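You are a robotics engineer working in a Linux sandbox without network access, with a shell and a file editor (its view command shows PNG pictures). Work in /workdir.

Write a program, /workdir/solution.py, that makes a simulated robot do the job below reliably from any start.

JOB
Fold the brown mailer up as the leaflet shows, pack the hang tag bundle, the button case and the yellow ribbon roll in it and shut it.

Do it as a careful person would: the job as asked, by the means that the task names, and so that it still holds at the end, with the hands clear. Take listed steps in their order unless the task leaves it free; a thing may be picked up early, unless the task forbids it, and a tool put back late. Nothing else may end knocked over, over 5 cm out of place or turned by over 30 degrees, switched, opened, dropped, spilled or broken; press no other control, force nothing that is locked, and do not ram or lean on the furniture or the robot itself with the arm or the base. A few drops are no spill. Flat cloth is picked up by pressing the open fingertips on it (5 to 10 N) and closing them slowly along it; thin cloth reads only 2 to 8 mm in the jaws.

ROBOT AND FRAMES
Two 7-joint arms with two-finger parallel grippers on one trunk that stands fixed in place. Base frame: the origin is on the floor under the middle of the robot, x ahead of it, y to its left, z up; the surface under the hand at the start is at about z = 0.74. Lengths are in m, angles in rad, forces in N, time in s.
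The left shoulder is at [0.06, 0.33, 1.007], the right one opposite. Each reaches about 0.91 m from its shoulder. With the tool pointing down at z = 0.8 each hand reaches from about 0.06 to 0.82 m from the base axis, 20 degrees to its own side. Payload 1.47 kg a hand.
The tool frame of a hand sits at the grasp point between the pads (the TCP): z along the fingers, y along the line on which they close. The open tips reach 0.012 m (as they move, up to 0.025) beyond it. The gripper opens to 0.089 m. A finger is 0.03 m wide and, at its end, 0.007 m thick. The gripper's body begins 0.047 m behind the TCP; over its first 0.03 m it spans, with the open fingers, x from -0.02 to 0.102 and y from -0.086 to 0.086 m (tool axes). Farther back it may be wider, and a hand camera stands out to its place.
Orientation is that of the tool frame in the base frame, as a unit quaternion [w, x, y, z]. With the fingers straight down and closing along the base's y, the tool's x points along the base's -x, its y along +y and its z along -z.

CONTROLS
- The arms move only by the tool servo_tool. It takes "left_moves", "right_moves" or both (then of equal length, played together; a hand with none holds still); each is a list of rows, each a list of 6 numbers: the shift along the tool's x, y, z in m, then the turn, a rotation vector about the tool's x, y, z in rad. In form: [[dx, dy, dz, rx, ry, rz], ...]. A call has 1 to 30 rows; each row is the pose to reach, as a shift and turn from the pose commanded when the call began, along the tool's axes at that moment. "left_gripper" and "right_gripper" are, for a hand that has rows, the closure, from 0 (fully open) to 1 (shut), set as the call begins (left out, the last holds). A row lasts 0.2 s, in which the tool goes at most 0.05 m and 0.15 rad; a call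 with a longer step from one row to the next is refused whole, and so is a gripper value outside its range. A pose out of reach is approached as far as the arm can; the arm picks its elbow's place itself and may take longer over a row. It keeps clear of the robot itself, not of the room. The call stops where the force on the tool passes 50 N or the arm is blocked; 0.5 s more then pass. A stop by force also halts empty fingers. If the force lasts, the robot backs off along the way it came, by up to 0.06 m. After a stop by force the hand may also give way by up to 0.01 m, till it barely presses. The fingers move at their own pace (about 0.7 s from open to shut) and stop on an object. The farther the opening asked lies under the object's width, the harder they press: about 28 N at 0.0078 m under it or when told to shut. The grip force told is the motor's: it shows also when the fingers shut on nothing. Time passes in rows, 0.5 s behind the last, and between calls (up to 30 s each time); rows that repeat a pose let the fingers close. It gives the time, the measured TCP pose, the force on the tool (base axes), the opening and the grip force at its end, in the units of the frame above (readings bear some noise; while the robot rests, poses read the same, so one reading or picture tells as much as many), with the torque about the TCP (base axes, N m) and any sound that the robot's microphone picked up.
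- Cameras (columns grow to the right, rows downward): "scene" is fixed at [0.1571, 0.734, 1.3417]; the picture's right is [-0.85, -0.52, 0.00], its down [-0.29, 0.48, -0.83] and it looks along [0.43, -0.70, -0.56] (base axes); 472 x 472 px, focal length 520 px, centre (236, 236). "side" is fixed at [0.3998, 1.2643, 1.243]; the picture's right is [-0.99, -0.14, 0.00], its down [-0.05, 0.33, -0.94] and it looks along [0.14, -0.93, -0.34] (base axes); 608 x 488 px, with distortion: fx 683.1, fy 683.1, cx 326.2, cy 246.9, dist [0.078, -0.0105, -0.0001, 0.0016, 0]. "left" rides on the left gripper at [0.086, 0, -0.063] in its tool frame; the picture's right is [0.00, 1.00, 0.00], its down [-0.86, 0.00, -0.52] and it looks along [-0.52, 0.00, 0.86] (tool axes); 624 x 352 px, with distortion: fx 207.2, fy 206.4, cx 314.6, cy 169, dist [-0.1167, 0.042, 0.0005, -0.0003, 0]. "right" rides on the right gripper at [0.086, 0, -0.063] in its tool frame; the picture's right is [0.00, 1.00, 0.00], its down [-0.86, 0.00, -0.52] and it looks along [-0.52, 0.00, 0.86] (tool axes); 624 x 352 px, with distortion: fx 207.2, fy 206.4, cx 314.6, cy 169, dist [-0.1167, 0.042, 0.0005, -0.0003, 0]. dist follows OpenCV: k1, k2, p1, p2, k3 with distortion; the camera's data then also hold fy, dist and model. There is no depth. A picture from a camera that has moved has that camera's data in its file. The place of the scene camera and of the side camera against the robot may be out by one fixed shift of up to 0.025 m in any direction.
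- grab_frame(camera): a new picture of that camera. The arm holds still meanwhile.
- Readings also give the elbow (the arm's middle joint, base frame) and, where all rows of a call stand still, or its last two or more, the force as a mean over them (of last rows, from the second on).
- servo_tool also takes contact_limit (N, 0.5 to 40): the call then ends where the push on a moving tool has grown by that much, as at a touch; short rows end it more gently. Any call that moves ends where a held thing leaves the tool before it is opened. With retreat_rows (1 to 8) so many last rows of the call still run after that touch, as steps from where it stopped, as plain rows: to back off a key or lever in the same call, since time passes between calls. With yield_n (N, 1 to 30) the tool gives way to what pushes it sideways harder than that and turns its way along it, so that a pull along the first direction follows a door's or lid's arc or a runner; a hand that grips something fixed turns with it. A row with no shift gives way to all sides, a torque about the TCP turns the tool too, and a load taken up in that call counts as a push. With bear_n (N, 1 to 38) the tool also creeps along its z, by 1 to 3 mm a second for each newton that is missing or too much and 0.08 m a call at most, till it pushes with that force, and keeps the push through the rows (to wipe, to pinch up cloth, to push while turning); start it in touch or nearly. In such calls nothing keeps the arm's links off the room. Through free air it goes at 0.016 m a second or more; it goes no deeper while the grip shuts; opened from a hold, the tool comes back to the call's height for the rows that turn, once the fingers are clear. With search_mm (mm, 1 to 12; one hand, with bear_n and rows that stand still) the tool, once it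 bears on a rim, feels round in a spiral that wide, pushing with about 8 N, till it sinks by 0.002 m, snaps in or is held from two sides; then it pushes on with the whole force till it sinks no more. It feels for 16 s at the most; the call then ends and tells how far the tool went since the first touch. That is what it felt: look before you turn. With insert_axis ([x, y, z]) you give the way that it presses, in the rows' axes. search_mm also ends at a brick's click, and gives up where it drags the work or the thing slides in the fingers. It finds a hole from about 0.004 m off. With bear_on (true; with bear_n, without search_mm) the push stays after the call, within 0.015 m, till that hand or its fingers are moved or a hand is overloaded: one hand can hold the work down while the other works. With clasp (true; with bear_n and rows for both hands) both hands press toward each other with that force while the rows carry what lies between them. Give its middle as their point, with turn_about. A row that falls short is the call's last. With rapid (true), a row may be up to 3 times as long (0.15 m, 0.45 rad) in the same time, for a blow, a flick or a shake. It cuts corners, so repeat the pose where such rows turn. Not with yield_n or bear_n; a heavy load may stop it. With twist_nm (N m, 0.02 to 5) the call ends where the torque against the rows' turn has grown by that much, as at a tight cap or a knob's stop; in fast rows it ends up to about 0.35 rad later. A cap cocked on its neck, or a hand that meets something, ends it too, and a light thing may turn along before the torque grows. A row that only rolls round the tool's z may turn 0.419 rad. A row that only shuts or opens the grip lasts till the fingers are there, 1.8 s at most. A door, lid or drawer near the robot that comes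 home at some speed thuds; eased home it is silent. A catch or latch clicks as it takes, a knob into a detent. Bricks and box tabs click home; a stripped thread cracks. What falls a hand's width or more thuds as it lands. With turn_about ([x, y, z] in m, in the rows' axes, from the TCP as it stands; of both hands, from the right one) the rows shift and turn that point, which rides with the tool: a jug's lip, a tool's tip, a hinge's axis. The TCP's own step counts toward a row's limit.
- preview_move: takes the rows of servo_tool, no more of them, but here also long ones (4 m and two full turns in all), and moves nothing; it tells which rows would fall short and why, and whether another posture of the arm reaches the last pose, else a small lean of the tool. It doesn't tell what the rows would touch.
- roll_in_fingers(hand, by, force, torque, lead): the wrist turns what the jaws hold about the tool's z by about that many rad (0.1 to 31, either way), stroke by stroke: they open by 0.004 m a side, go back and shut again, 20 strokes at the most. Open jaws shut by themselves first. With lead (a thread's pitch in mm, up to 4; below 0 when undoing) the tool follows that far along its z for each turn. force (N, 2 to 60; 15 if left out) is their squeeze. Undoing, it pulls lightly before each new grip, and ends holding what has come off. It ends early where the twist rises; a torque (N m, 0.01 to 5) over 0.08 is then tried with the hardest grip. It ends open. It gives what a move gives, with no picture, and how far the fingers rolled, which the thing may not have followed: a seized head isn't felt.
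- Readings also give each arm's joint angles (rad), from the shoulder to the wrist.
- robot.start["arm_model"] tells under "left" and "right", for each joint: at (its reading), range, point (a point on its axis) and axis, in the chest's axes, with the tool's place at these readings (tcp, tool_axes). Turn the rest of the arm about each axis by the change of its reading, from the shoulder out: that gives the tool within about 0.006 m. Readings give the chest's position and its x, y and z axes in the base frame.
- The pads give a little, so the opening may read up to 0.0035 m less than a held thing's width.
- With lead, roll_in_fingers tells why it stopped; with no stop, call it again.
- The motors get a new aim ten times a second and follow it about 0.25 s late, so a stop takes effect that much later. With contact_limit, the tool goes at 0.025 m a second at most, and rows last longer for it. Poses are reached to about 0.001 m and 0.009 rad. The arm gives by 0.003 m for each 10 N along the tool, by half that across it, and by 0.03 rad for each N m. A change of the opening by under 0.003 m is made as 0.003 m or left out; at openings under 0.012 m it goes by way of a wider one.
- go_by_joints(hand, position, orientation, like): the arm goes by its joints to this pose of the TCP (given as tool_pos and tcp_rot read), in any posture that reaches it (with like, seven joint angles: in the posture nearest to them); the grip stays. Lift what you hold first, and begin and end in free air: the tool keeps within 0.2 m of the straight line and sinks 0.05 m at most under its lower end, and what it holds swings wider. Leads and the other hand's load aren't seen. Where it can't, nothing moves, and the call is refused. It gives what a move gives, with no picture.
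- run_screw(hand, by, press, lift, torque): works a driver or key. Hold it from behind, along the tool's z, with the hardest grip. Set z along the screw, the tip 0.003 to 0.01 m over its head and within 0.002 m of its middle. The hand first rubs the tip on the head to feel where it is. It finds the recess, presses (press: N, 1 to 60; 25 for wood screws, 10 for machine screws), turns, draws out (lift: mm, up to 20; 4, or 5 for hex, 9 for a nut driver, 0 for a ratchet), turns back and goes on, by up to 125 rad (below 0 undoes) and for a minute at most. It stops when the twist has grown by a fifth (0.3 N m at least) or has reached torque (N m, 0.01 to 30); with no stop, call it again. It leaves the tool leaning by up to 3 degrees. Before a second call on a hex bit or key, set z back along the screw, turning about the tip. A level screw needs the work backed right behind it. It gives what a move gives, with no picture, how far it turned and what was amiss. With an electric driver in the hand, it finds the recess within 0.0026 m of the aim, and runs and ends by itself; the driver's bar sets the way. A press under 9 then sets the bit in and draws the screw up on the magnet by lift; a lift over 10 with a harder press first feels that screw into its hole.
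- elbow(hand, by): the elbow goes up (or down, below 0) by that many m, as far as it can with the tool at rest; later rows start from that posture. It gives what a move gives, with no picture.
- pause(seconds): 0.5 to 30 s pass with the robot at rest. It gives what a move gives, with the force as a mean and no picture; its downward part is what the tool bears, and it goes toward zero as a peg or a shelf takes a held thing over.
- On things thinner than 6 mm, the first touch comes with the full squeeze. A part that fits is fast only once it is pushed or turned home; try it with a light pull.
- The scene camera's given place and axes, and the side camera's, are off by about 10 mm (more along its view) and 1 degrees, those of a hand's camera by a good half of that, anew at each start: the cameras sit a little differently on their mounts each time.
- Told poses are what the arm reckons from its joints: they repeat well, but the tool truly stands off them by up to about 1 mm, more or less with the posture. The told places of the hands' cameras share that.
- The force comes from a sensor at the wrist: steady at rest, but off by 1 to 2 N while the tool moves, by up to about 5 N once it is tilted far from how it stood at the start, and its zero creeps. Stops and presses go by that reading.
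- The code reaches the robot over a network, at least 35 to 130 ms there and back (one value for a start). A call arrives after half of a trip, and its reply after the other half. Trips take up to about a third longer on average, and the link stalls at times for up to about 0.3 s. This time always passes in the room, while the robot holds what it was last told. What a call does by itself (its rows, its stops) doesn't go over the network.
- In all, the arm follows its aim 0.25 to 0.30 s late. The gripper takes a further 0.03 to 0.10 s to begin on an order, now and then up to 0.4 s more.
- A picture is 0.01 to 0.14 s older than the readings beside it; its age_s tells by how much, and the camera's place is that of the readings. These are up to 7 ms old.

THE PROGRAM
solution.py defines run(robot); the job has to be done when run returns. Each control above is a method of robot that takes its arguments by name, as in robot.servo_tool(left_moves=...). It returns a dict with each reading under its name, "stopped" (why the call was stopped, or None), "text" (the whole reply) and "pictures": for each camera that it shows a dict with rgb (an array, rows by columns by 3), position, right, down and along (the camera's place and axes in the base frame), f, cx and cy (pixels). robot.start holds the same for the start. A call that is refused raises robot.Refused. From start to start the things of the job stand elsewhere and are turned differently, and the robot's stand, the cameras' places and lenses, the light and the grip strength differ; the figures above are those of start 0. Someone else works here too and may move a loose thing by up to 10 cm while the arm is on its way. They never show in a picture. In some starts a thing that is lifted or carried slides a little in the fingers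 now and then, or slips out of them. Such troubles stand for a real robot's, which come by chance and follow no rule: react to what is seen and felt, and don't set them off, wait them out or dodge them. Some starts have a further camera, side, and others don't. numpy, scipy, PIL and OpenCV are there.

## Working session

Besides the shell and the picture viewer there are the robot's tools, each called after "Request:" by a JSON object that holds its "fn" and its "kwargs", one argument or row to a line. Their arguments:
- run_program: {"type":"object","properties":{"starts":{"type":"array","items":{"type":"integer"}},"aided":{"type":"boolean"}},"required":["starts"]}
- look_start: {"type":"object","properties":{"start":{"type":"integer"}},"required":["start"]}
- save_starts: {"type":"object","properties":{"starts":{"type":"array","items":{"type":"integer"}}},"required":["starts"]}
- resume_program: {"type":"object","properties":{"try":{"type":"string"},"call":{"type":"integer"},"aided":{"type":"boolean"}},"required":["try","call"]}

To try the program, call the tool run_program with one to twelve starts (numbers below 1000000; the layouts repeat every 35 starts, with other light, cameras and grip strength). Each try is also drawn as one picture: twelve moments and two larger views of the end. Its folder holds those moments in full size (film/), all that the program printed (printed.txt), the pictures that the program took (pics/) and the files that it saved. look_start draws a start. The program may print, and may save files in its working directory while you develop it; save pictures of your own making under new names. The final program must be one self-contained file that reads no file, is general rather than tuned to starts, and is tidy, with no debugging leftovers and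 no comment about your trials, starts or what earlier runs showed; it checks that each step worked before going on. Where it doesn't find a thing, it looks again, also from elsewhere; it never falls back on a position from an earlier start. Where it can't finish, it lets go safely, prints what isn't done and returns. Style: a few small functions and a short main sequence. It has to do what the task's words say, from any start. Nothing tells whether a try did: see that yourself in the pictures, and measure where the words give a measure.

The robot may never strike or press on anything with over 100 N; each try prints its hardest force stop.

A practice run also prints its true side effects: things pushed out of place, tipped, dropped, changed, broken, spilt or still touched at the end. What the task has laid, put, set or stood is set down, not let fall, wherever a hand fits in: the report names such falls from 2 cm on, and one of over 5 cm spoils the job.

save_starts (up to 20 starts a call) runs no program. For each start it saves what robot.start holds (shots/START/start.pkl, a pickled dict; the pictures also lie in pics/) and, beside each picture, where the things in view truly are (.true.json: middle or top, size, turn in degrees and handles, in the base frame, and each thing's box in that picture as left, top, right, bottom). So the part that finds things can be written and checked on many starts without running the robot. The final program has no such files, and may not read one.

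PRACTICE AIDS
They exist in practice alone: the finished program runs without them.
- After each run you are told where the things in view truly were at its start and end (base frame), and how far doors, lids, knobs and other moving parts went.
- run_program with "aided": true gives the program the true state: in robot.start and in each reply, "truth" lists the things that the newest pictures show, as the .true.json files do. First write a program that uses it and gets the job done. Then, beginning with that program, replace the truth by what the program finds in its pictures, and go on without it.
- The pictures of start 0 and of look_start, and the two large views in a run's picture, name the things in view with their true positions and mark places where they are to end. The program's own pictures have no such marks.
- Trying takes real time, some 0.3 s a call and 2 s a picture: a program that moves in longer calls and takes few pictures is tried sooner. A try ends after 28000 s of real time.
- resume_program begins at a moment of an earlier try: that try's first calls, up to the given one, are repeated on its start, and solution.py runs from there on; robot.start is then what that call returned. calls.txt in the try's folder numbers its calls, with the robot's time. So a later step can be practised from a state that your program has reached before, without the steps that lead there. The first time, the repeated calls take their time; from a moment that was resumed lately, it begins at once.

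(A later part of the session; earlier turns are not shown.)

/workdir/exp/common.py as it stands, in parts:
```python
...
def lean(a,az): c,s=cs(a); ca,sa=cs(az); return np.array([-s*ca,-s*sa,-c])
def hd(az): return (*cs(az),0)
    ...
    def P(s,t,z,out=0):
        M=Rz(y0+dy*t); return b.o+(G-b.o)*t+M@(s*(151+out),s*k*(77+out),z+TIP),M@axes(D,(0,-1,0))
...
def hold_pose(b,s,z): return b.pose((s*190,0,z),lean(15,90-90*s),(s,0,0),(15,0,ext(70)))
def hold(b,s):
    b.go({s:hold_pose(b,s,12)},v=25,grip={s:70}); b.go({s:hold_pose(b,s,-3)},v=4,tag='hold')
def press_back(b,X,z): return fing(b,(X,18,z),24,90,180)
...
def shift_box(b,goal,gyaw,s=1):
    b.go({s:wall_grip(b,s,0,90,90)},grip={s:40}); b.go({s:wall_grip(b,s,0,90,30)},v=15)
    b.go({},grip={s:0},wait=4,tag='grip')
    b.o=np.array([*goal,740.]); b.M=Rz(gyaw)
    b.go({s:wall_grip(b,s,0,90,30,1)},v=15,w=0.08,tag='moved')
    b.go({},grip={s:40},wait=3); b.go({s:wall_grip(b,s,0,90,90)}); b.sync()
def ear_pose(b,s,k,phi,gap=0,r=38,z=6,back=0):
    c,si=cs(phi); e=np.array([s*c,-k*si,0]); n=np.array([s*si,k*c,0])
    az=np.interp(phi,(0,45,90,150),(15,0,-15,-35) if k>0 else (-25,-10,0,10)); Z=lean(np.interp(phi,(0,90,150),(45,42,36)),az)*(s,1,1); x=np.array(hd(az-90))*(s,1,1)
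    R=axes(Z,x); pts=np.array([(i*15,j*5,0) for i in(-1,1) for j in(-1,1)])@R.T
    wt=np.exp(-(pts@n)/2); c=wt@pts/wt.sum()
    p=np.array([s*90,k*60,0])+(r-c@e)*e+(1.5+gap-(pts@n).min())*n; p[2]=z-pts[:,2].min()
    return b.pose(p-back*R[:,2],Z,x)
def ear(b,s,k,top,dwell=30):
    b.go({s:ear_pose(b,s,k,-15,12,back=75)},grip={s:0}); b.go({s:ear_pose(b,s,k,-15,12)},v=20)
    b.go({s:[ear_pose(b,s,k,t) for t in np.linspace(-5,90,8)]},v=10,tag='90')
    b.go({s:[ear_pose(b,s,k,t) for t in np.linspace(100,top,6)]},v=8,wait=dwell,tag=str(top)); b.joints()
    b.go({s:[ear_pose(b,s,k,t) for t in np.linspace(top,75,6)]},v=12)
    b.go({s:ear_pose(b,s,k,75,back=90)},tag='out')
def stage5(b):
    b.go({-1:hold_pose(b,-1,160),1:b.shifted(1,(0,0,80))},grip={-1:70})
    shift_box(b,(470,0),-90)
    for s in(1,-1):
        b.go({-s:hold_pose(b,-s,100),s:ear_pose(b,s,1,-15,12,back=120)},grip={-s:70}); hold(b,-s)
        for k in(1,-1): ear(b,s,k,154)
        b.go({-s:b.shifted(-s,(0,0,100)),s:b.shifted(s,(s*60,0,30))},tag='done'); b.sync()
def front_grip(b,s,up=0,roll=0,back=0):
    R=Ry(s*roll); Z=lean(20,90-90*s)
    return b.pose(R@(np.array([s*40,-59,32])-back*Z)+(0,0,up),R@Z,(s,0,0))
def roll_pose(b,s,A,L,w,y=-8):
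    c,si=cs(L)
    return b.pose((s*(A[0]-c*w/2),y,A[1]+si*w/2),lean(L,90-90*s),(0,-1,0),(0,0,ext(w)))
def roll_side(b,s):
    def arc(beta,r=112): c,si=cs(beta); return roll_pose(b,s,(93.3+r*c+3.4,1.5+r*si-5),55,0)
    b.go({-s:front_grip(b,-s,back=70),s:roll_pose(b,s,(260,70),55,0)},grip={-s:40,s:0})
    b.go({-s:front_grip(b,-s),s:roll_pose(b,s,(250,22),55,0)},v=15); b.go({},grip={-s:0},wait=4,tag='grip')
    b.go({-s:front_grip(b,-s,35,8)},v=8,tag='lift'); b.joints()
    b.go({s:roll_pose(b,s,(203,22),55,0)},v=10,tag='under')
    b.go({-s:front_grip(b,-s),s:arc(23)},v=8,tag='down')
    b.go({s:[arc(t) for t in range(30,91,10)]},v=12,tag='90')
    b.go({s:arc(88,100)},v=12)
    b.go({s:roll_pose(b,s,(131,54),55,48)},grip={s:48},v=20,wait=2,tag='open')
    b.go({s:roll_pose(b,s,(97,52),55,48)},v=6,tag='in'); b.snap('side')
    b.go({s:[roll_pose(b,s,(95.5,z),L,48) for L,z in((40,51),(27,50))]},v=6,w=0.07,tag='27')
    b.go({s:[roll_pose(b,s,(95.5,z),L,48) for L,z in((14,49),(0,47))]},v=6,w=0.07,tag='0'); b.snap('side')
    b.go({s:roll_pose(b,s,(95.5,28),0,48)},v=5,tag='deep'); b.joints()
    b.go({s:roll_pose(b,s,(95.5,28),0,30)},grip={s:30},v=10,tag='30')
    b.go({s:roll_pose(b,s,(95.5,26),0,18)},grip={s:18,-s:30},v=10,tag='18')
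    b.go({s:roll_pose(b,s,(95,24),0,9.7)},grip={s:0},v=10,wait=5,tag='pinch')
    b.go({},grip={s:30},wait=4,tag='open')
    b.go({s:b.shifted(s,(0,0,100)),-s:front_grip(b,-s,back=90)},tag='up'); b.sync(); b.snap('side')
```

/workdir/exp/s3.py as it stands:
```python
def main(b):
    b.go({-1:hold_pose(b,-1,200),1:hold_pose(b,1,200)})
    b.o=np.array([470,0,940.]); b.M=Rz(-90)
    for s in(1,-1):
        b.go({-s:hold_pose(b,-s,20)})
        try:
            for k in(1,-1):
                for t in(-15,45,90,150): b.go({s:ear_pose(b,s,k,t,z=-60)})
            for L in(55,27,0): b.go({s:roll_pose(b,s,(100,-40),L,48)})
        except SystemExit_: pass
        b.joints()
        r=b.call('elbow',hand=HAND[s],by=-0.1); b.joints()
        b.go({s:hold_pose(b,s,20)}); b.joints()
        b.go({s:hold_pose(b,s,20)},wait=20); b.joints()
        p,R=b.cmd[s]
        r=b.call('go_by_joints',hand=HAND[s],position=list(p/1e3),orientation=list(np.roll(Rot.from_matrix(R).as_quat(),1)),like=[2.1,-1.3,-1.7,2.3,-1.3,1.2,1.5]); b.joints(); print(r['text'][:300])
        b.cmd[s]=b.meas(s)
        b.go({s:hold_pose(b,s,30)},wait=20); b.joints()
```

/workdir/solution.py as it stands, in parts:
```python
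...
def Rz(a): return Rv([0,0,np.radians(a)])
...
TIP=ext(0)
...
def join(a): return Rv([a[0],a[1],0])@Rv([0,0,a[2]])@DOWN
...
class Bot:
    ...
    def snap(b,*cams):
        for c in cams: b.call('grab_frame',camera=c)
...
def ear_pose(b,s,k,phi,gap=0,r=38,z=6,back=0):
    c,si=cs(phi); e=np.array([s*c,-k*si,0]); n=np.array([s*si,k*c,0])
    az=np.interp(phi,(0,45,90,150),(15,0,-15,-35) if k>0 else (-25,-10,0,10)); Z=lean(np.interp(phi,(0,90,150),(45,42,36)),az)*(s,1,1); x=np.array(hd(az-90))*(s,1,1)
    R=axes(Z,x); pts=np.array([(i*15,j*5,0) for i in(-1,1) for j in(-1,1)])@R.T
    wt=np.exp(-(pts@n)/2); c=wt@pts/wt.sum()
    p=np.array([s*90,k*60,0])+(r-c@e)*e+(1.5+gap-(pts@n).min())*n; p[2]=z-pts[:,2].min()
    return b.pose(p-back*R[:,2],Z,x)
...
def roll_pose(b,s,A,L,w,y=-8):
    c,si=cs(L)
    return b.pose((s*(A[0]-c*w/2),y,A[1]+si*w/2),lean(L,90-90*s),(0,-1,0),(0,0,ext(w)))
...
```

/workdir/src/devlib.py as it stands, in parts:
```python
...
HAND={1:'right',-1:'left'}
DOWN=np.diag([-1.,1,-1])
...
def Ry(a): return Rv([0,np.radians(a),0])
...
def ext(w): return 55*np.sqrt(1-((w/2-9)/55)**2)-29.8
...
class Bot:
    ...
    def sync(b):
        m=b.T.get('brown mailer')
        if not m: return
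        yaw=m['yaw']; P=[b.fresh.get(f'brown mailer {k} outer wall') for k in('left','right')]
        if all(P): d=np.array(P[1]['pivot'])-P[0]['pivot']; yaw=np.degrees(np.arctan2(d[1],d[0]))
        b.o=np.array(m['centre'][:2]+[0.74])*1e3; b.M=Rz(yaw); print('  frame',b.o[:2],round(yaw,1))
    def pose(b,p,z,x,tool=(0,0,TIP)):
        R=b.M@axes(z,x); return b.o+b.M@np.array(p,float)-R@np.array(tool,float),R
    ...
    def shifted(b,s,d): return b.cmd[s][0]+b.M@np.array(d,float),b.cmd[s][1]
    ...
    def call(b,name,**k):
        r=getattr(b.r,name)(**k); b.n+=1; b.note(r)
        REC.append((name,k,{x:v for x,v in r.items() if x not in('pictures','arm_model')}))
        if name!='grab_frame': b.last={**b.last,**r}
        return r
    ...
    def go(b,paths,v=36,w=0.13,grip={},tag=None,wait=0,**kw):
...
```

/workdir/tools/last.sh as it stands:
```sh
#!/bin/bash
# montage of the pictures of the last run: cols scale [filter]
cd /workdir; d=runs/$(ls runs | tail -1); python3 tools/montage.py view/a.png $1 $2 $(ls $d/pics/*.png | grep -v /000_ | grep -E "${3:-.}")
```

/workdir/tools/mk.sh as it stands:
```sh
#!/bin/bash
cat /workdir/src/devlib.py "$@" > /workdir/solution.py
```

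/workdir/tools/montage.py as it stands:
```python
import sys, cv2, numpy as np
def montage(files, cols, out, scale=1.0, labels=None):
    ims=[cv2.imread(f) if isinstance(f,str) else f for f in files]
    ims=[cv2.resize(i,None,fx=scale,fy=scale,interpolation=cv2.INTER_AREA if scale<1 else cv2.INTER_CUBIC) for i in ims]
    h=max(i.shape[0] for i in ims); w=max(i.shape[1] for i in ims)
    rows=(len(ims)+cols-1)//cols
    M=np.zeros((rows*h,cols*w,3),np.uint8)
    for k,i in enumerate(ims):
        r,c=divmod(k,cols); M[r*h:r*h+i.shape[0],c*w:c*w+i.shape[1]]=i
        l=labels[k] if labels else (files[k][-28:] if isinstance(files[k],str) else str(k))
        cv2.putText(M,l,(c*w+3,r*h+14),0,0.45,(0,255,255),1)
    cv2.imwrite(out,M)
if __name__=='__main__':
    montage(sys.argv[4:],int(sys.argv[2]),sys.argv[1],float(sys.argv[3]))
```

```bash
cd /workdir && cat > tools/kin.py <<'E'
import numpy as np,pickle
from scipy.spatial.transform import Rotation as Rot
def rodr(a,t):
    K=np.array([[0,-a[2],a[1]],[a[2],0,-a[0]],[-a[1],a[0],0]]); return np.eye(3)+np.sin(t)*K+(1-np.cos(t))*K@K
def rlog(R):
    v=np.array([R[2,1]-R[1,2],R[0,2]-R[2,0],R[1,0]-R[0,1]])/2; s=np.linalg.norm(v); a=np.arctan2(s,(np.trace(R)-1)/2)
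    return v*a/s if s>1e-6 else (v if a<1 else Rot.from_matrix(R).as_rotvec())
class Arm:
    def __init__(a,m):
        a.q0=np.array(m['at']); a.P=np.array(m['point'])+(0,0,1.007); a.A=np.array(m['axis']); a.A/=np.linalg.norm(a.A,axis=1)[:,None]
        a.p=np.array(m['tcp'])+(0,0,1.007); a.R=Rot.from_matrix(np.array(m['tool_axes']).T).as_matrix(); a.lim=np.array(m['range'])
    def fk(a,q):
        R=np.eye(3); t=np.zeros(3); P=[];A=[]
        for i in range(7):
            P.append(R@a.P[i]+t); A.append(R@a.A[i]); Q=rodr(a.A[i],q[i]-a.q0[i]); t=t+R@(a.P[i]-Q@a.P[i]); R=R@Q
        p=R@a.p+t; P=np.array(P); A=np.array(A)
        return p,R@a.R,np.vstack([np.cross(A,p-P).T,A.T]),P
    def ik(a,q,p,R,null=None,W=np.ones(7),it=12,lam=1e-4):
        q=q.copy()
        for i in range(it):
            x,Q,J,_=a.fk(q); e=np.r_[p-x,rlog(R@Q.T)]
            if np.abs(e).max()<2e-5 and i>0: break
            Ji=W[:,None]*J.T@np.linalg.inv(J*W@J.T+lam*np.eye(6)*(0.1)); d=Ji@e
            if null is not None and i==0: d+=(np.eye(7)-Ji@J)@null(q)
            q=np.clip(q+d*min(1,0.3/np.abs(d).max()),a.lim[:,0],a.lim[:,1])
        return q,np.abs(e).max()
E
cat > /tmp/t.py <<'E'
import sys; sys.path.insert(0,'tools')
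from kin import *
np.set_printoptions(precision=2,suppress=True,linewidth=200)
rec=pickle.load(open('runs/030_start33/rec.pkl','rb'))
st=rec[0][2]; h='right'; A=Arm(st['arm_model'][h])
def q2R(q): return Rot.from_quat([q[1],q[2],q[3],q[0]]).as_matrix()
prev=st
for n,k,r in rec[1:]:
    if n=='servo_tool' and h+'_moves' in k:
        q=np.array(prev[h+'_joint angles']); p,R,_,_=A.fk(q); q1=np.array(r[h+'_joint angles'])
        q0=q
        for row in k[h+'_moves']: q,e=A.ik(q,p+R@row[:3],R@Rot.from_rotvec(row[3:]).as_matrix())
        J=A.fk(q1)[2]; nv=np.linalg.svd(J)[2][-1]; 
        print(len(k[h+'_moves']),q1,q-q1,'null',nv*np.sign(nv@(q1-q)),round(abs(nv@(q1-q)),2))
    if h+'_joint angles' in r: prev=r
E
python3 /tmp/t.py
```

```text
20 [ 0.82 -0.44 -0.48  2.35 -0.09  1.14 -0.3 ] [ 0.02 -0.   -0.02 -0.   -0.01  0.    0.  ] null [-0.68  0.15  0.57  0.01  0.32 -0.03 -0.28] 0.02
19 [ 0.46 -0.32 -0.18  2.41  0.23  0.98  1.76] [ 0.02 -0.01 -0.01  0.01 -0.01 -0.01  0.01] null [-0.69  0.04  0.64 -0.01  0.25  0.05 -0.2 ] 0.03
21 [ 0.65  0.02 -0.5   2.18  0.61  1.05 -1.03] [ 0.01  0.   -0.01 -0.01  0.    0.01  0.  ] null [-0.7  -0.01  0.71  0.   -0.02 -0.01  0.01] 0.01
21 [-0.95  0.85  1.27  1.92 -0.04  0.95 -3.06] [ 0.02 -0.04 -0.04 -0.    0.07 -0.    0.01] null [-0.19  0.47  0.34 -0.01 -0.65  0.02  0.45] 0.08
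1 [-0.98  1.    1.35  1.9  -0.22  0.97 -3.06] [ 0.   -0.01 -0.   -0.    0.01 -0.    0.01] null [-0.12  0.49  0.31 -0.03 -0.66  0.11  0.45] 0.01
4 [-1.23  0.96  1.49  2.25 -0.33  0.66 -2.76] [ 0.01 -0.1  -0.02  0.01  0.15 -0.02 -0.11] null [-0.04  0.45  0.09 -0.04 -0.71  0.14  0.51] 0.22
4 [-1.28  0.77  1.54  2.46 -0.31  0.34 -2.48] [-0.   -0.    0.    0.01  0.01 -0.01 -0.  ] null [ 0.    0.31 -0.05 -0.04 -0.76  0.09  0.56] 0.01
5 [-1.15  0.35  1.61  2.54 -0.14  0.07 -2.02] [-0.01 -0.    0.01 -0.    0.01  0.01 -0.01] null [ 0.03  0.13 -0.15 -0.02 -0.77  0.02  0.6 ] 0.01
4 [-1.77  0.99  1.72  2.9  -1.15  0.26 -1.72] [-0.11 -0.2   0.24  0.09  0.73 -0.18 -0.53] null [ 0.13  0.43 -0.18 -0.1  -0.64  0.39  0.44] 0.92
4 [-1.55  1.22  1.64  2.65 -0.94  0.6  -2.13] [-0.   -0.01  0.    0.01 -0.   -0.01  0.01] null [ 0.07  0.54 -0.04 -0.08 -0.6   0.41  0.41] 0.0
3 [-1.33  1.26  1.62  2.45 -0.87  0.74 -2.29] [ 0.01  0.   -0.   -0.01  0.    0.01 -0.01] null [ 0.05  0.56  0.06 -0.08 -0.59  0.4   0.4 ] 0.0
3 [-1.12  1.21  1.63  2.3  -0.83  0.87 -2.35] [-0.  0. -0.  0.  0.  0.  0.] null [-0.06 -0.58 -0.12  0.07  0.58 -0.4  -0.38] 0.0
5 [-1.34  1.43  1.61  2.42 -0.8   0.71 -2.4 ] [-0.    0.   -0.    0.   -0.   -0.01  0.  ] null [-0.04 -0.54 -0.07  0.08  0.62 -0.36 -0.42] 0.0
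4 [-1.15  1.03  1.73  2.28 -0.8   0.93 -2.14] [ 0. -0.  0.  0.  0.  0. -0.] null [ 0.12  0.58  0.09 -0.07 -0.58  0.39  0.39] 0.0
4 [-0.8   0.72  1.6   2.05 -0.77  1.23 -2.02] [ 0.01 -0.   -0.01 -0.01  0.    0.01  0.  ] null [ 0.05  0.61  0.23 -0.07 -0.54  0.39  0.36] 0.0
20 [-1.11  0.82  1.8   2.14 -0.75  1.23  0.28] [ 0.01  0.01 -0.   -0.01 -0.01  0.02  0.01] null [-0.21 -0.6  -0.09  0.07  0.53 -0.4  -0.37] 0.02
19 [-1.62  0.47  2.    2.21 -0.21  1.04  2.06] [-0.01  0.    0.01  0.01  0.   -0.01 -0.  ] null [ 0.47  0.45 -0.3  -0.02 -0.54  0.1   0.43] 0.01
21 [-1.62  0.47  2.    2.21 -0.21  1.04  2.06] [-0.  0.  0.  0.  0.  0.  0.] null [ 0.46  0.45 -0.3  -0.02 -0.55  0.1   0.43] 0.0
21 [ 1.75 -0.82 -1.22  2.17 -0.58  1.2   2.36] [ 0.01 -0.   -0.   -0.   -0.    0.01  0.01] null [-0.31  0.57  0.02  0.06  0.55 -0.32 -0.42] 0.01
1 [ 1.75 -0.81 -1.23  2.19 -0.59  1.18  2.36] [ 0.   -0.01  0.    0.   -0.    0.    0.  ] null [-0.29  0.57  0.02  0.06  0.55 -0.32 -0.42] 0.01/workdir/tools/kin.py:25: RuntimeWarning: divide by zero encountered in scalar divide
  q=np.clip(q+d*min(1,0.3/np.abs(d).max()),a.lim[:,0],a.lim[:,1])
```

```bash
cd /workdir && cat >> tools/kin.py <<'E'
def swivel(a,q,s):
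    P=a.fk(q)[3]; S=P[0]; u=P[5]-S; u/=np.linalg.norm(u); up=np.array([0,0,1.])-u*u[2]; up/=np.linalg.norm(up)
    e=P[3]-S; return np.degrees(np.arctan2(s*e@np.cross(u,up),e@up))
def at_swivel(a,q,p,R,s,sw):
    q,_=a.ik(q,p,R,it=60)
    for i in range(60):
        d=sw-swivel(a,q,s)
        if abs(d)<1: break
        nv=np.linalg.svd(a.fk(q)[2])[2][-1]; g=(swivel(a,q+0.01*nv,s)-swivel(a,q,s))/0.01
        q,_=a.ik(q+nv*np.clip(d/g,-0.2,0.2),p,R)
    return q
E
cat > tools/scan.py <<'E'
import sys; sys.path.insert(0,'/workdir/tools')
from kin import *
st=pickle.load(open('/workdir/shots/33/start.pkl','rb'))
ARM={1:Arm(st['arm_model']['right']),-1:Arm(st['arm_model']['left'])}
def dense(poses):
    out=[poses[0]]
    for (p,R),(q,Q) in zip(poses,poses[1:]):
        v=rlog(R.T@Q); n=int(max(np.linalg.norm(q-p)/40,np.linalg.norm(v)/0.15))+1
        out+=[(p+(q-p)*j/n,R@Rot.from_rotvec(v*j/n).as_matrix()) for j in range(1,n+1)]
    return out
def scan(name,s,poses,sws=(0,20,40,60,80)):
    a=ARM[s]; lim=a.lim.copy(); a.lim=lim.copy(); a.lim[[0,2,4,6]]=(-9,9); P=dense(poses); print(name)
    for sw in sws:
        q=at_swivel(a,np.array([1.6,-0.8,-1.2,2.2,-0.6,1.0,0.]),P[0][0]/1e3,P[0][1],s,sw); q[6]=(q[6]+np.pi)%(2*np.pi)-np.pi; Q=[];S=[];E=0
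        for p,R in P: q,e=a.ik(q,p/1e3,R); Q.append(q); S.append(swivel(a,q,s)); E=max(E,e)
        Q=np.array(Q); print(f'  sw{sw}: {min(S):.0f}..{max(S):.0f}',' '.join(f'j{i+1}[{Q[:,i].min():.1f},{Q[:,i].max():.1f}]' for i in range(7)),'ERR' if E>2e-3 else '',f'step{np.abs(np.diff(Q,axis=0)).max():.2f}')
    a.lim=lim
def load():
    g={}; exec(open('/workdir/solution.py').read(),g); b=g['Bot'].__new__(g['Bot']); return g,b
E
cat > /tmp/t.py <<'E'
import sys; sys.path.insert(0,'tools')
from scan import *
g,b=load(); globals().update({k:v for k,v in g.items() if k[0]!='_'})
for X in(470,540):
    b.o=np.array([X,0,740.]); b.M=Rz(-90)
    scan('ears',1,[ear_pose(b,1,k,t,back=bk) for k in(1,-1) for t,bk in((-15,90),(-15,0),(45,0),(90,0),(154,0),(75,0),(75,90))])
    scan('roll',1,[roll_pose(b,1,A,L,w) for A,L,w in(((260,70),55,0),((203,22),55,0),((97,110),55,0),((97,52),55,48),((95,47),0,48),((95,24),0,10))])
E
python3 /tmp/t.py 2>&1 | grep -v Warn
```

```text
ears
  sw0: -4..6 j1[3.1,3.5] j2[-0.7,0.4] j3[-3.1,-2.8] j4[1.8,3.0] j5[0.8,2.1] j6[0.1,1.2] j7[1.9,2.5]  step0.26
  sw20: -22..57 j1[2.1,2.8] j2[-1.1,0.5] j3[-2.5,-1.8] j4[1.8,3.0] j5[0.5,2.1] j6[-0.6,1.0] j7[1.8,2.7]  step0.50
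  sw40: 32..57 j1[1.2,2.7] j2[-1.0,-0.6] j3[-2.2,-1.2] j4[1.8,3.1] j5[0.0,0.6] j6[-0.5,1.0] j7[2.9,3.4]  step0.34
  sw60: 22..60 j1[1.2,2.8] j2[-1.2,-0.6] j3[-2.4,-1.6] j4[1.8,3.1] j5[-0.6,-0.0] j6[-0.5,1.0] j7[3.1,4.0]  step0.34
  sw80: 25..80 j1[1.2,2.4] j2[-1.5,-0.5] j3[-2.4,-1.7] j4[1.8,3.0] j5[-2.0,-0.7] j6[-0.6,1.2] j7[-2.9,-0.7]  step0.71
roll
  sw0: 0..4 j1[2.8,3.6] j2[-0.4,-0.1] j3[-3.1,-2.9] j4[2.2,2.4] j5[-0.0,1.3] j6[0.5,1.2] j7[2.0,3.7]  step0.28
  sw20: 8..28 j1[1.9,3.2] j2[-0.6,-0.2] j3[-2.7,-1.9] j4[2.2,2.4] j5[-0.3,1.0] j6[0.4,1.0] j7[2.3,3.9]  step0.27
  sw40: 10..46 j1[1.7,3.1] j2[-0.9,-0.3] j3[-2.6,-1.7] j4[2.2,2.5] j5[-0.3,0.5] j6[0.3,0.8] j7[2.6,3.9]  step0.22
  sw60: 16..60 j1[1.5,2.9] j2[-1.2,-0.4] j3[-2.4,-1.7] j4[2.2,2.5] j5[-0.5,-0.2] j6[0.3,0.8] j7[3.0,4.0]  step0.20
  sw80: 36..80 j1[1.4,2.6] j2[-1.5,-0.7] j3[-2.0,-1.7] j4[2.1,2.5] j5[-0.9,-0.6] j6[0.5,0.9] j7[-2.9,-2.0]  step0.15
ears
  sw0: -1..6 j1[3.1,3.4] j2[-0.8,0.1] j3[-3.1,-2.9] j4[1.4,2.7] j5[0.8,1.9] j6[0.2,1.3] j7[2.1,2.6]  step0.26
  sw20: -7..27 j1[2.4,2.9] j2[-0.9,0.2] j3[-2.6,-2.2] j4[1.5,2.7] j5[0.4,1.9] j6[-0.1,1.2] j7[1.9,2.9]  step0.39
  sw40: 27..53 j1[1.5,2.9] j2[-1.1,-0.5] j3[-2.3,-1.5] j4[1.5,2.9] j5[0.1,0.5] j6[-0.3,1.1] j7[2.8,3.5]  step0.24
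  sw60: 24..60 j1[1.5,2.9] j2[-1.3,-0.7] j3[-2.5,-1.7] j4[1.5,2.9] j5[-0.5,-0.1] j6[-0.3,1.2] j7[3.1,4.1]  step0.23
  sw80: 25..81 j1[1.5,2.7] j2[-1.6,-0.7] j3[-2.5,-1.7] j4[1.4,2.8] j5[-1.5,-0.7] j6[-0.4,1.3] j7[-3.0,-1.1]  step0.58
roll
  sw0: -3..4 j1[2.9,3.8] j2[-0.6,-0.3] j3[-3.3,-3.0] j4[1.9,2.1] j5[0.1,1.2] j6[0.6,1.2] j7[2.2,3.6]  step0.22
  sw20: 6..26 j1[2.2,3.4] j2[-0.7,-0.4] j3[-2.9,-2.2] j4[1.9,2.2] j5[-0.2,0.9] j6[0.5,1.0] j7[2.4,3.8]  step0.21
  sw40: 11..45 j1[1.9,3.2] j2[-0.9,-0.4] j3[-2.7,-1.9] j4[1.9,2.2] j5[-0.3,0.4] j6[0.5,0.9] j7[2.7,3.8]  step0.18
  sw60: 20..61 j1[1.7,3.0] j2[-1.2,-0.5] j3[-2.5,-1.8] j4[1.9,2.2] j5[-0.5,-0.1] j6[0.4,0.8] j7[3.0,4.0]  step0.16
  sw80: 40..81 j1[1.7,2.7] j2[-1.5,-0.8] j3[-2.1,-1.7] j4[1.9,2.2] j5[-0.9,-0.6] j6[0.6,1.0] j7[-3.0,-2.1]  step0.14
```

```bash
cd /workdir && python3 - <<'E'
s=open('exp/common.py').read()
s=s.replace("(15,0,-15,-35) if k>0 else (-25,-10,0,10)); Z=lean(np.interp(phi,(0,90,150),(45,42,36)),az)*(s,1,1); x=np.array(hd(az-90))*(s,1,1)",
"(15,0,-20,-50) if k>0 else (-30,-25,-20,-15)); Z=lean(np.interp(phi,(0,90,150),(45,42,36)),az)*(s,1,1); x=np.array(hd(az+90))*(s,1,1)")
s=s.replace("""    return b.pose((s*(A[0]-c*w/2),y,A[1]+si*w/2),lean(L,90-90*s),(0,-1,0),(0,0,ext(w)))""",
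"""    return b.pose((s*(A[0]-c*w/2),y,A[1]+si*w/2),Ry(s*L)@lean(25,-90),(0,1,0),(-15,0,ext(w)))""")
s=s.replace("Z=lean(20,90-90*s)\n    return b.pose(R@(np.array([s*40,-59,32])","Z=lean(25,90-90*s)\n    return b.pose(R@(np.array([s*45,-59,32])")
open('exp/common.py','w').write(s)
E
tools/mk.sh exp/common.py exp/s3.py; python3 /tmp/t.py 2>&1 | grep -v Warn
```

```text
ears
  sw0: -12..12 j1[2.7,3.7] j2[-0.7,0.5] j3[-3.1,-2.5] j4[1.8,3.0] j5[0.8,2.7] j6[0.1,1.2] j7[-1.3,-0.7]  step0.32
  sw20: -27..82 j1[1.4,2.7] j2[-1.4,0.5] j3[-2.5,-1.1] j4[1.8,2.9] j5[0.5,2.2] j6[-1.0,1.0] j7[-2.0,-0.2]  step0.67
  sw40: 34..59 j1[1.2,2.8] j2[-1.0,-0.7] j3[-2.2,-1.2] j4[1.8,3.2] j5[0.0,0.8] j6[-0.6,1.0] j7[-0.3,0.4] ERR step0.38
  sw60: 18..60 j1[1.2,3.1] j2[-1.2,-0.5] j3[-2.5,-1.6] j4[1.8,3.2] j5[-0.6,0.3] j6[-0.6,1.0] j7[-0.0,1.0]  step0.42
  sw80: 4..80 j1[1.4,3.5] j2[-1.5,-0.4] j3[-3.0,-1.7] j4[1.8,3.0] j5[-1.4,-0.2] j6[-0.7,1.2] j7[0.2,1.7]  step0.54
roll
  sw0: -0..8 j1[2.8,3.7] j2[-0.5,0.0] j3[-3.1,-2.7] j4[2.0,2.6] j5[1.5,2.3] j6[-0.6,1.0] j7[-1.6,-1.3]  step0.20
  sw20: -3..34 j1[1.6,4.0] j2[-0.7,-0.3] j3[-3.3,-1.5] j4[2.0,2.6] j5[1.3,2.6] j6[-0.5,0.7] j7[-2.0,-1.3]  step0.46
  sw40: 40..91 j1[1.4,2.9] j2[-1.6,-0.7] j3[-1.8,-1.4] j4[2.1,2.6] j5[0.9,1.5] j6[-1.3,0.4] j7[-1.4,-1.1]  step0.24
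  sw60: -24..64 j1[1.3,5.0] j2[-1.2,-0.2] j3[-4.3,-1.7] j4[2.5,2.8] j5[-0.0,0.9] j6[-0.5,0.2] j7[-0.4,0.3]  step1.12
  sw80: -20..80 j1[1.2,4.9] j2[-1.4,-0.2] j3[-4.2,-1.9] j4[2.5,2.7] j5[-1.4,0.3] j6[-0.6,0.4] j7[0.4,1.0]  step0.89
ears
  sw0: -3..11 j1[3.0,3.6] j2[-0.8,0.2] j3[-3.1,-2.7] j4[1.4,2.8] j5[0.8,2.2] j6[-0.0,1.3] j7[-1.2,-0.6]  step0.27
  sw20: 11..87 j1[1.7,2.8] j2[-1.5,-0.2] j3[-2.6,-1.4] j4[1.5,2.6] j5[0.4,2.2] j6[-1.0,1.2] j7[-2.2,-0.3]  step0.60
  sw40: 26..54 j1[1.5,3.0] j2[-1.1,-0.6] j3[-2.4,-1.4] j4[1.5,2.9] j5[0.1,0.8] j6[-0.5,1.1] j7[-0.3,0.4]  step0.24
  sw60: 15..60 j1[1.5,3.2] j2[-1.3,-0.6] j3[-2.7,-1.7] j4[1.5,2.9] j5[-0.5,0.2] j6[-0.4,1.2] j7[-0.1,1.0]  step0.27
  sw80: -1..80 j1[1.6,3.5] j2[-1.5,-0.5] j3[-3.2,-1.7] j4[1.4,2.8] j5[-1.4,-0.7] j6[-0.5,1.3] j7[0.1,2.0]  step0.47
roll
  sw0: -20..6 j1[2.9,4.6] j2[-0.5,-0.2] j3[-4.0,-2.8] j4[2.2,2.4] j5[0.4,2.0] j6[-0.0,1.0] j7[-1.4,0.3]  step0.67
  sw20: 19..30 j1[2.0,3.4] j2[-0.7,-0.4] j3[-2.5,-1.9] j4[1.8,2.4] j5[1.3,2.1] j6[-0.8,0.7] j7[-1.6,-1.2]  step0.19
  sw40: 40..79 j1[1.7,3.0] j2[-1.4,-0.7] j3[-2.0,-1.6] j4[1.8,2.4] j5[1.0,1.6] j6[-1.1,0.4] j7[-1.5,-1.0]  step0.16
  sw60: -17..63 j1[1.6,4.5] j2[-1.2,-0.3] j3[-3.9,-1.8] j4[2.3,2.6] j5[-0.0,0.5] j6[-0.3,0.2] j7[-0.3,0.5]  step0.70
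  sw80: -6..80 j1[1.5,3.9] j2[-1.5,-0.3] j3[-3.4,-1.9] j4[2.3,2.4] j5[-1.2,-0.5] j6[-0.4,0.4] j7[0.4,1.2]  step0.38
```

```bash
cd /workdir && cat > /tmp/t2.py <<'E'
import sys; sys.path.insert(0,'tools')
from scan import *
g,b=load(); globals().update({k:v for k,v in g.items() if k[0]!='_'})
a=ARM[1]
for psi in(0,-90,-180,-270):
    q=at_swivel(a,np.array([0.3,-0.3,0,2.2,0,1.0,np.radians(-psi)-2.8]),np.array([.42,-.28,.98]),Rz(psi)@DOWN,1,0); print(psi,q.round(2).tolist())
E
python3 /tmp/t2.py 2>&1 | grep -v Warn
```

```text
0 [0.14, -0.37, -0.0, 2.37, -0.0, 1.14, -3.0]
-90 [0.14, -0.37, -0.0, 2.37, -0.0, 1.14, -1.43]
-180 [0.14, -0.37, -0.0, 2.37, -0.0, 1.14, 0.14]
-270 [0.14, -0.37, -0.0, 2.37, -0.0, 1.14, 1.71]
```

```bash
cd /workdir && python3 - <<'E'
s=open('exp/common.py').read()
i=s.index('def stage5'); j=s.index('def front_grip')
s=s[:i]+'''def home(b,*sides):
    H={s:(np.array([420,-280.*s,980]),Rz(180)@DOWN) for s in sides}
    b.go(H)
    for s in sides:
        p,R=H[s]; b.call('go_by_joints',hand=HAND[s],position=list(p/1e3),orientation=list(np.roll(Rot.from_matrix(R).as_quat(),1)),like=[0.14,-0.37,0,2.37,0,1.14,0.14])
def stage5(b):
    b.go({1:b.shifted(1,(20,0,80))}); home(b,1,-1)
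    shift_box(b,(490,0),-90); home(b,1)
    for s in(1,-1):
        b.go({-s:hold_pose(b,-s,100),s:ear_pose(b,s,1,-15,12,back=120)},grip={-s:70,s:0}); hold(b,-s)
        for k in(1,-1): ear(b,s,k,154)
        b.go({-s:b.shifted(-s,(0,0,100)),s:b.shifted(s,(s*60,0,30))},tag='done'); b.sync(); home(b,1,-1)
'''+s[j:]
open('exp/common.py','w').write(s)
E
echo "def main(b): stage5(b); roll_side(b,1)" > exp/s3.py; tools/mk.sh exp/common.py exp/s3.py
```

```text
(no output)
```

Request:
{"fn": "resume_program", "kwargs": {
  "try": "027_start33",
  "call": 53,
  "aided": true
}}

```text
start 33: the program ran to its end; ended at 311 s after 78 calls; force stops 0; side effects: none; picture: runs/031_start33/film.png
truly, at the start (base frame, m): brown mailer middle [0.428, -0.004, 0.741], turned -92.0 degrees; hang tag bundle middle [0.49, -0.325, 0.748], turned -37.0 degrees; brown mailer inside top [0.432, -0.005, 0.743], turned -92.0 degrees; button case middle [0.498, 0.416, 0.748], turned 152.0 degrees; yellow ribbon roll middle [0.59, -0.217, 0.748], turned -40.0 degrees; brown mailer left wall top middle [0.434, 0.155, 0.741], turned to 0.0 degrees (shut 90.0, open 0.0); brown mailer left outer wall middle [0.433, 0.12, 0.741], turned to -0.0 degrees (shut 90.0, open 0.0); brown mailer left inner wall middle [0.435, 0.19, 0.741], turned to 0.0 degrees (shut 90.0, open 0.0); brown mailer left back ear middle [0.521, 0.108, 0.741], turned to 0.0 degrees (shut 90.0, open 0.0); brown mailer left front ear middle [0.343, 0.115, 0.741], turned to -0.0 degrees (shut 90.0, open 0.0); brown mailer right inner wall middle [0.42, -0.198, 0.741], turned to 0.0 degrees (shut 90.0, open 0.0); brown mailer right wall top middle [0.421, -0.164, 0.741], turned to 0.0 degrees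 (shut 90.0, open 0.0); brown mailer back wall middle [0.518, -0.008, 0.741], turned to -0.0 degrees (shut 90.0, open 0.0); brown mailer right outer wall middle [0.423, -0.129, 0.741], turned to -0.0 degrees (shut 90.0, open 0.0); brown mailer front wall middle [0.337, -0.001, 0.741], turned to 0.0 degrees (shut 90.0, open 0.0); brown mailer left lid wing middle [0.612, 0.094, 0.741], turned to 0.0 degrees (shut 90.0, open 0.0)
truly, at the end (base frame, m): brown mailer middle [0.477, 0.008, 0.741], turned -94.0 degrees; hang tag bundle middle [0.489, -0.279, 0.748], turned -37.0 degrees; brown mailer inside top [0.481, 0.008, 0.743], turned -94.0 degrees; button case middle [0.498, 0.416, 0.748], turned 152.0 degrees; yellow ribbon roll middle [0.594, -0.217, 0.748], turned -43.0 degrees; brown mailer right lid wing middle [0.554, -0.103, 0.86], turned to 0.1 degrees (shut 90.0, open 0.0); brown mailer right inner wall middle [0.469, -0.099, 0.815], turned to 63.4 degrees (shut 90.0, open 0.0); brown mailer left front ear middle [0.445, 0.105, 0.776], turned to 81.4 degrees (shut 90.0, open 0.0); brown mailer right wall top middle [0.467, -0.124, 0.794], turned to 30.8 degrees (shut 90.0, open 0.0); brown mailer lid middle [0.562, 0.002, 0.859], turned to 7.7 degrees (shut 90.0, open 0.0); brown mailer right back ear middle [0.512, -0.086, 0.778], turned to 86.4 degrees (shut 90.0, open 0.0); brown mailer left lid wing middle [0.57, 0.107, 0.859], turned to -0.5 degrees (shut 90.0, open 0.0); brown mailer left back ear middle [0.526, 0.095, 0.778], turned to 90.3 degrees (shut 90.0, open 0.0); brown mailer tuck flap middle [0.574, 0.001, 0.943], turned to 1.3 degrees (shut 90.0, open 0.0); brown mailer right outer wall middle [0.469, -0.104, 0.766], turned to 51.5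 degrees (shut 90.0, open 0.0); brown mailer front wall middle [0.412, 0.013, 0.772], turned to 79.0 degrees (shut 90.0, open 0.0)
truly, parts that move: brown mailer left wall top turns from 90 (shut) to 0 (open) degrees: 0 at the start, -0.2 to 1.6 on the way, 1.1 at the end; brown mailer left outer wall turns from 90 (shut) to 0 (open) degrees: -0 at the start, -0 to 4.4 on the way, 1 at the end; brown mailer left inner wall turns from 90 (shut) to 0 (open) degrees: 0 at the start, 0 to 1.3 on the way, 1.3 at the end; brown mailer left back ear turns from 90 (shut) to 0 (open) degrees: 0 at the start, -1.2 to 154.4 on the way, 90.3 at the end; brown mailer left front ear turns from 90 (shut) to 0 (open) degrees: -0 at the start, -6.6 to 171.2 on the way, 81.4 at the end; brown mailer right inner wall turns from 90 (shut) to 0 (open) degrees: 0 at the start, 0 to 110.2 on the way, 63.4 at the end; brown mailer right wall top turns from 90 (shut) to 0 (open) degrees: 0 at the start, -0.3 to 63.5 on the way, 30.8 at the end; brown mailer back wall turns from 90 (shut) to 0 (open) degrees: -0 at the start, -0 to 80 on the way, 75 at the end
 9 2]y-90t0 eLB91 eLF101 eRB91 eRF101
#53 done| l[-225  -39  106]F[-0.9 -0.2 -0.1]w0 r[174   0  95]F[-0.4  0.6 -0.1]w70 m[1 8 1]y-90t0 eLF101 lid8 eRB91 eRF101
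  frame [507.   0.] -90.0
#59 grip| l[-46 -59  32]F[-0.3 -0.4  0. ]w3 r[255   6  26]F[0.4 0.5 3.6]w0 m[-1  0  2]y-90t0 B73 F90 eLB91 eLF101 eRF101
#60 lift| l[-49 -59  60]F[-0.4  0.3 -0.6]w3 r[255   6  26]F[0.4 0.4 3.9]w0 m[ 0  0 27]y-90t12 B73 F81 eLB91 eLF101 Lo4 Lt2 eRF101
  J [0.15, 0.18, 0.33, 2.39, 1.01, 0.54, 1.15] [0.26, 0.4, -0.51, 2.44, 1.7, 1.13, -1.44] elbow z [1.29, 1.26]
#61 under| l[-49 -59  60]F[-0.4  0.2 -0.4]w3 r[210   6  26]F[1.9 1.6 3.2]w0 m[ 0  0 27]y-90t12 B73 F81 eLB91 eLF101 Lo4 eRB91 eRF101
#62 down| l[-46 -59  33]F[-0.8  0.1  0.3]w3 r[205   5  44]F[ 0.9  1.  -0.7]w0 m[-1  1  2]y-90t0 B73 F90 eLB91 eLF101 eRB91 eRF101 Ri7 Ro20 Rt8
#63 90| l[-45 -59  32]F[-1.2 -0.1 -0.3]w3 r[101   5 112]F[1.3 1.4 0.2]w0 m[-1  1  2]y-90t0 F90 eLB91 eLF101 eRB91 eRF101 Ri6 Ro85 Rt7
#65 open| l[-45 -59  32]F[-1.2 -0.2  0.2]w3 r[122   6  77]F[ 1.2  1.3 -0.2]w47 m[-1  1  2]y-90t0 F90 eLB91 eLF101 eRB91 eRF101 Ri4 Ro84 Rt4
#66 in| l[-47 -59  32]F[-4.2 -1.4  1.1]w3 r[89  7 75]F[3.7 2.5 1.3]w48 m[-3  0  2]y-90t0 F90 eLB91 eLF101 eRB93 eRF104 Ri12 Ro91 Rt24
#68 27| l[-46 -59  32]F[-3.7 -1.5  1.8]w3 r[76  7 67]F[2.9 1.9 3.1]w48 m[-2  0  2]y-90t0 B73 F90 eLB91 eLF101 eRB102 eRF105 Ri13 Ro91 Rt64
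#69 0| l[-46 -59  32]F[-2.8 -2.2  1.5]w3 r[72  8 55]F[3.2 0.1 5.2]w49 m[-1  0  1]y-90t0 B73 F90 eLB91 eLF101 eRB97 eRF106 Ri66 Ro91 Rt48
#71 deep| l[-45 -59  32]F[-2.3 -2.   0.1]w3 r[72 11 41]F[ 4.3  3.3 13.4]w52 m[-1  0  1]y-90t0 B73 F90 eLB91 eLF101 eRB94 eRF106 Ri94 Ro91 Rt36
  J [0.25, 0.25, 0.29, 2.36, 0.79, 0.43, 1.38] [1.58, 0.51, -0.91, 2.35, 0.57, 0.16, 0.25] elbow z [1.28, 1.25]
#72 30| l[-44 -61  32]F[ 0.1 -3.7  1.4]w3 r[77  9 41]F[-1.   2.8  8.8]w49 m[ 1 -2  2]y-91t0 B74 F90 eLB91 eLF101 eRB89 eRF100 Ri105 Ro89 Rt32
#73 18| l[-44 -61  32]F[-0.5  0.1 -0.2]w30 r[79  8 41]F[-3.5  0.2 12.3]w49 m[ 3 -4  3]y-89t1 B74 F87 eLB91 eLF101 eRB89 eRF97 Ri108 Ro89 Rt30
#74 pinch| l[-44 -61  32]F[-0.6  0.   0. ]w30 r[81  8 41]F[-5. -1. 16.]w48 m[ 4 -5  4]y-89t2 B74 F87 eLB91 eLF101 eRB89 eRF96 Ri109 Ro89 Rt30
#75 open| l[-44 -61  32]F[-0.7  0.  -0.1]w30 r[81  8 41]F[ 0.9 -1.1  0. ]w47 m[ 5 -4  2]y-89t0 B75 F87 eLB91 eLF101 eRB89 eRF95 Ri110 Ro89 Rt31
#77 up| l[-83 -59 113]F[-0.5  0.  -0.2]w30 r[ 90   5 131]F[ 0.9 -0.5 -0.8]w29 m[ -8 -30   1]y-94t0 F79 eLB90 eLF81 lid8 eRB86 Ri63 Ro52 Rt31
  frame [477.   8.] -94.0
```

```bash
cd /workdir && head -n 22 runs/031_start33/printed.txt | cut -c1-190; tools/last.sh 3 1.0 side; grep -n grab runs/031_start33/calls.txt
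```

```text
  frame [397.  49.] -72.0
#7 grip| l[-213   94  216]F[-0.4 -0.1 -0.1]w0 r[  0 -59  32]F[-0.2 -0.2 -0.2]w3 m[0 0 2]y-72t0 B78 F90 eLF-7 lid8 eRF-7
#8 moved| l[-280  -70  216]F[-0.5 -0.2 -0.2]w0 r[  0 -59  32]F[-0.  -0.3 -0.3]w3 m[0 0 2]y-90t0 B78 F90 eLF-7 lid8 eRF-7
  frame [490.   0.] -90.0
#15 hold| l[-174    3    0]F[-0.8  0.2  8.6]w71 r[201 119  94]F[-1.   1.9  1.3]w0 m[0 0 2]y-90t0 eLF-7
#18 90| l[-174    2    0]F[-0.3 -0.5  9.5]w70 r[101  35  10]F[1.5 1.8 0.2]w0 m[ 0 -2  1]y-91t0 eLF-7 eRB89 eRF-7
#20 154| l[-174    2    0]F[-0.4 -0.6  9.5]w70 r[48 29  9]F[ 1.3 -0.3  0. ]w0 m[ 0 -2  1]y-90t0 B75 F84 eLF-7 eRB154 eRF-7
  J [0.1, 0.31, 0.17, 2.34, 0.47, 0.46, 1.41] [0.52, 0.45, 0.09, 2.11, 2.48, 0.05, -1.0] elbow z [1.27, 1.25]
#22 out| l[-174    3    0]F[-0.4 -0.3  9.4]w70 r[168  23  76]F[0.  1.1 0.5]w0 m[ 0 -2  1]y-90t0 eLF-7 eRB91 eRF-7
#25 90| l[-174    3    0]F[-0.6  0.7  8.4]w70 r[101  -9   9]F[2.2 1.2 0.6]w0 m[-1 12  2]y-87t0 F88 eLF-7 eRB91 eRF89
#27 154| l[-174    3    0]F[-1.1  0.   8.5]w70 r[ 62 -27   9]F[-0.2  2.1  0.5]w0 m[-1  9  2]y-88t0 F80 eLF-7 eRB91 eRF172
  J [0.1, 0.31, 0.17, 2.34, 0.47, 0.46, 1.41] [0.25, 0.31, 0.25, 2.38, 1.54, 0.38, -0.72] elbow z [1.27, 1.27]
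#29 out| l[-174    3    0]F[-1.1  0.2  8.3]w70 r[165 -38  76]F[0.3 1.2 0.2]w0 m[-1  9  2]y-88t0 eLF-7 eRB91 eRF102
#31 done| l[-174    0   95]F[-0.3 -0.1 -0.1]w69 r[226 -38 106]F[0.2 1.2 0.2]w0 m[-1  9  1]y-88t0 eLF-7 lid8 eRF102
  frame [499.   1.] -87.6
#37 hold| l[-202  119   95]F[-0.3 -0.1  0.1]w0 r[174   3   0]F[-1.4  0.3  9.3]w71 m[0 0 1]y-88t0 eRB91 eRF102
#40 90| l[-101   34   10]F[-1.5  0.7 -0.2]w0 r[174   2   0]F[ 0.3 -0.2  8.6]w71 m[ 0 -2  1]y-87t0 eLB90 eLF-6 eRB91 eRF102
#42 154| l[-49  29  10]F[-0.8 -0.6  0.1]w0 r[174   3   0]F[ 0.1 -0.1  8.6]w71 m[ 0 -2  1]y-87t0 B75 F80 eLB154 eLF-6 eRB91 eRF102
  J [0.58, 0.46, 0.03, 2.08, 2.55, 0.03, -1.03] [0.12, 0.36, 0.15, 2.27, 0.43, 0.5, 1.4] elbow z [1.25, 1.26]
#44 out| l[-167   24   76]F[-0.3  0.1 -0.1]w0 r[174   3   0]F[0.  0.  8.5]w71 m[ 0 -2  1]y-87t0 eLB91 eLF-6 eRB91 eRF102
#47 90| l[-101   -9    9]F[-2.4 -0.6 -0.3]w0 r[174   3   0]F[0.3 1.2 7.7]w71 m[ 1 11  2]y-91t0 F86 eLB91 eLF89 eRB91 eRF101
#49 154| l[-62 -27   9]F[-0.1  0.6 -0.1]w0 r[174   3   0]F[0.6 0.7 8. ]w71 m[1 9 2]y-90t0 F81 eLB91 eLF171 eRB91 eRF101
7:7 11.2 s grab_frame
51:51 142.6 s grab_frame
120:120 294.4 s grab_frame
123:123 299.9 s grab_frame
131:131 311.0 s grab_frame
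```

View /workdir/view/a.png

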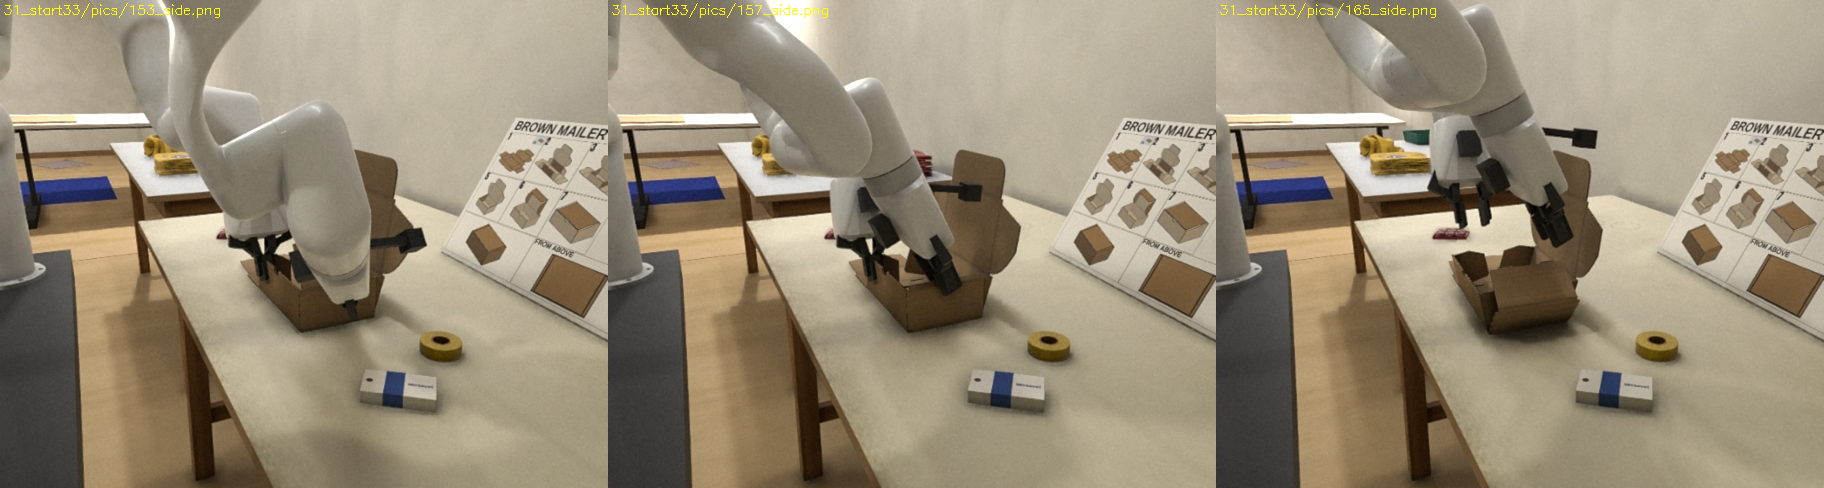

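```bash
cd /workdir && python3 - <<'E'
s=open('exp/common.py').read()
i=s.index("    b.go({s:roll_pose(b,s,(97,52),55,48)}")
s=s[:i]+'''    b.go({s:roll_pose(b,s,(100,52),55,48)},v=6,tag='in')
    b.go({s:[roll_pose(b,s,(x,z),L,48) for x,L,z in((98.5,40,51),(97.5,27,50))]},v=6,w=0.07,tag='27')
    if first:
        b.go({},grip={-s:30},wait=3,tag='let'); b.go({-s:front_grip(b,-s,back=70)})
        b.go({-s:[back_push(b,-s,-30,150),back_push(b,-s,100,150),back_push(b,-s,100)]},grip={-s:0},tag='behind')
        b.go({-s:back_push(b,-s,60)},v=5,tag='upright')
    roll_end(b,s)
def back_push(b,s,y,back=0):
    Z=lean(48,20)*(s,1,1); x=np.array(hd(110))*(s,1,1)
    return b.pose(np.array([s*(50+back),y,48+back/2]),Z,x,(-15,0,TIP))
def roll_end(b,s):
    b.go({s:[roll_pose(b,s,(96.5,z),L,48) for L,z in((14,49),(0,47))]},v=6,w=0.07,tag='0')
    b.go({s:roll_pose(b,s,(96,36),0,48)},v=5,tag='36')
    b.go({s:roll_pose(b,s,(96,25),0,48)},v=5,tag='25'); b.snap('side')
    b.go({s:roll_pose(b,s,(95.5,25),0,30)},grip={s:30},v=10,tag='30')
    b.go({s:roll_pose(b,s,(95.5,22),0,18)},grip={s:18},v=10,tag='18')
    b.go({s:roll_pose(b,s,(95,20),0,9.7)},grip={s:0},v=10,wait=5,tag='pinch')
    b.go({},grip={s:24},wait=4,tag='open'); b.snap('side',HAND[s])
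'''
s=s.replace("def roll_side(b,s):","def roll_side(b,s,first):").replace("hold_pose(b,s,-3)","hold_pose(b,s,-6.5)")
s=s.replace("for k in(1,-1): ear(b,s,k,154)","for k in(1,-1): ear(b,s,k,150 if k>0 else 144)")
open('exp/common.py','w').write(s)
E
echo "def main(b): stage5(b); roll_side(b,1,True)" > exp/s3.py; tools/mk.sh exp/common.py exp/s3.py; sed -i "s/^def main(b): stage5(b); roll_side(b,1,True)/def main(b): roll_side(b,1,True)/" solution.py
```

```text
(no output)
```

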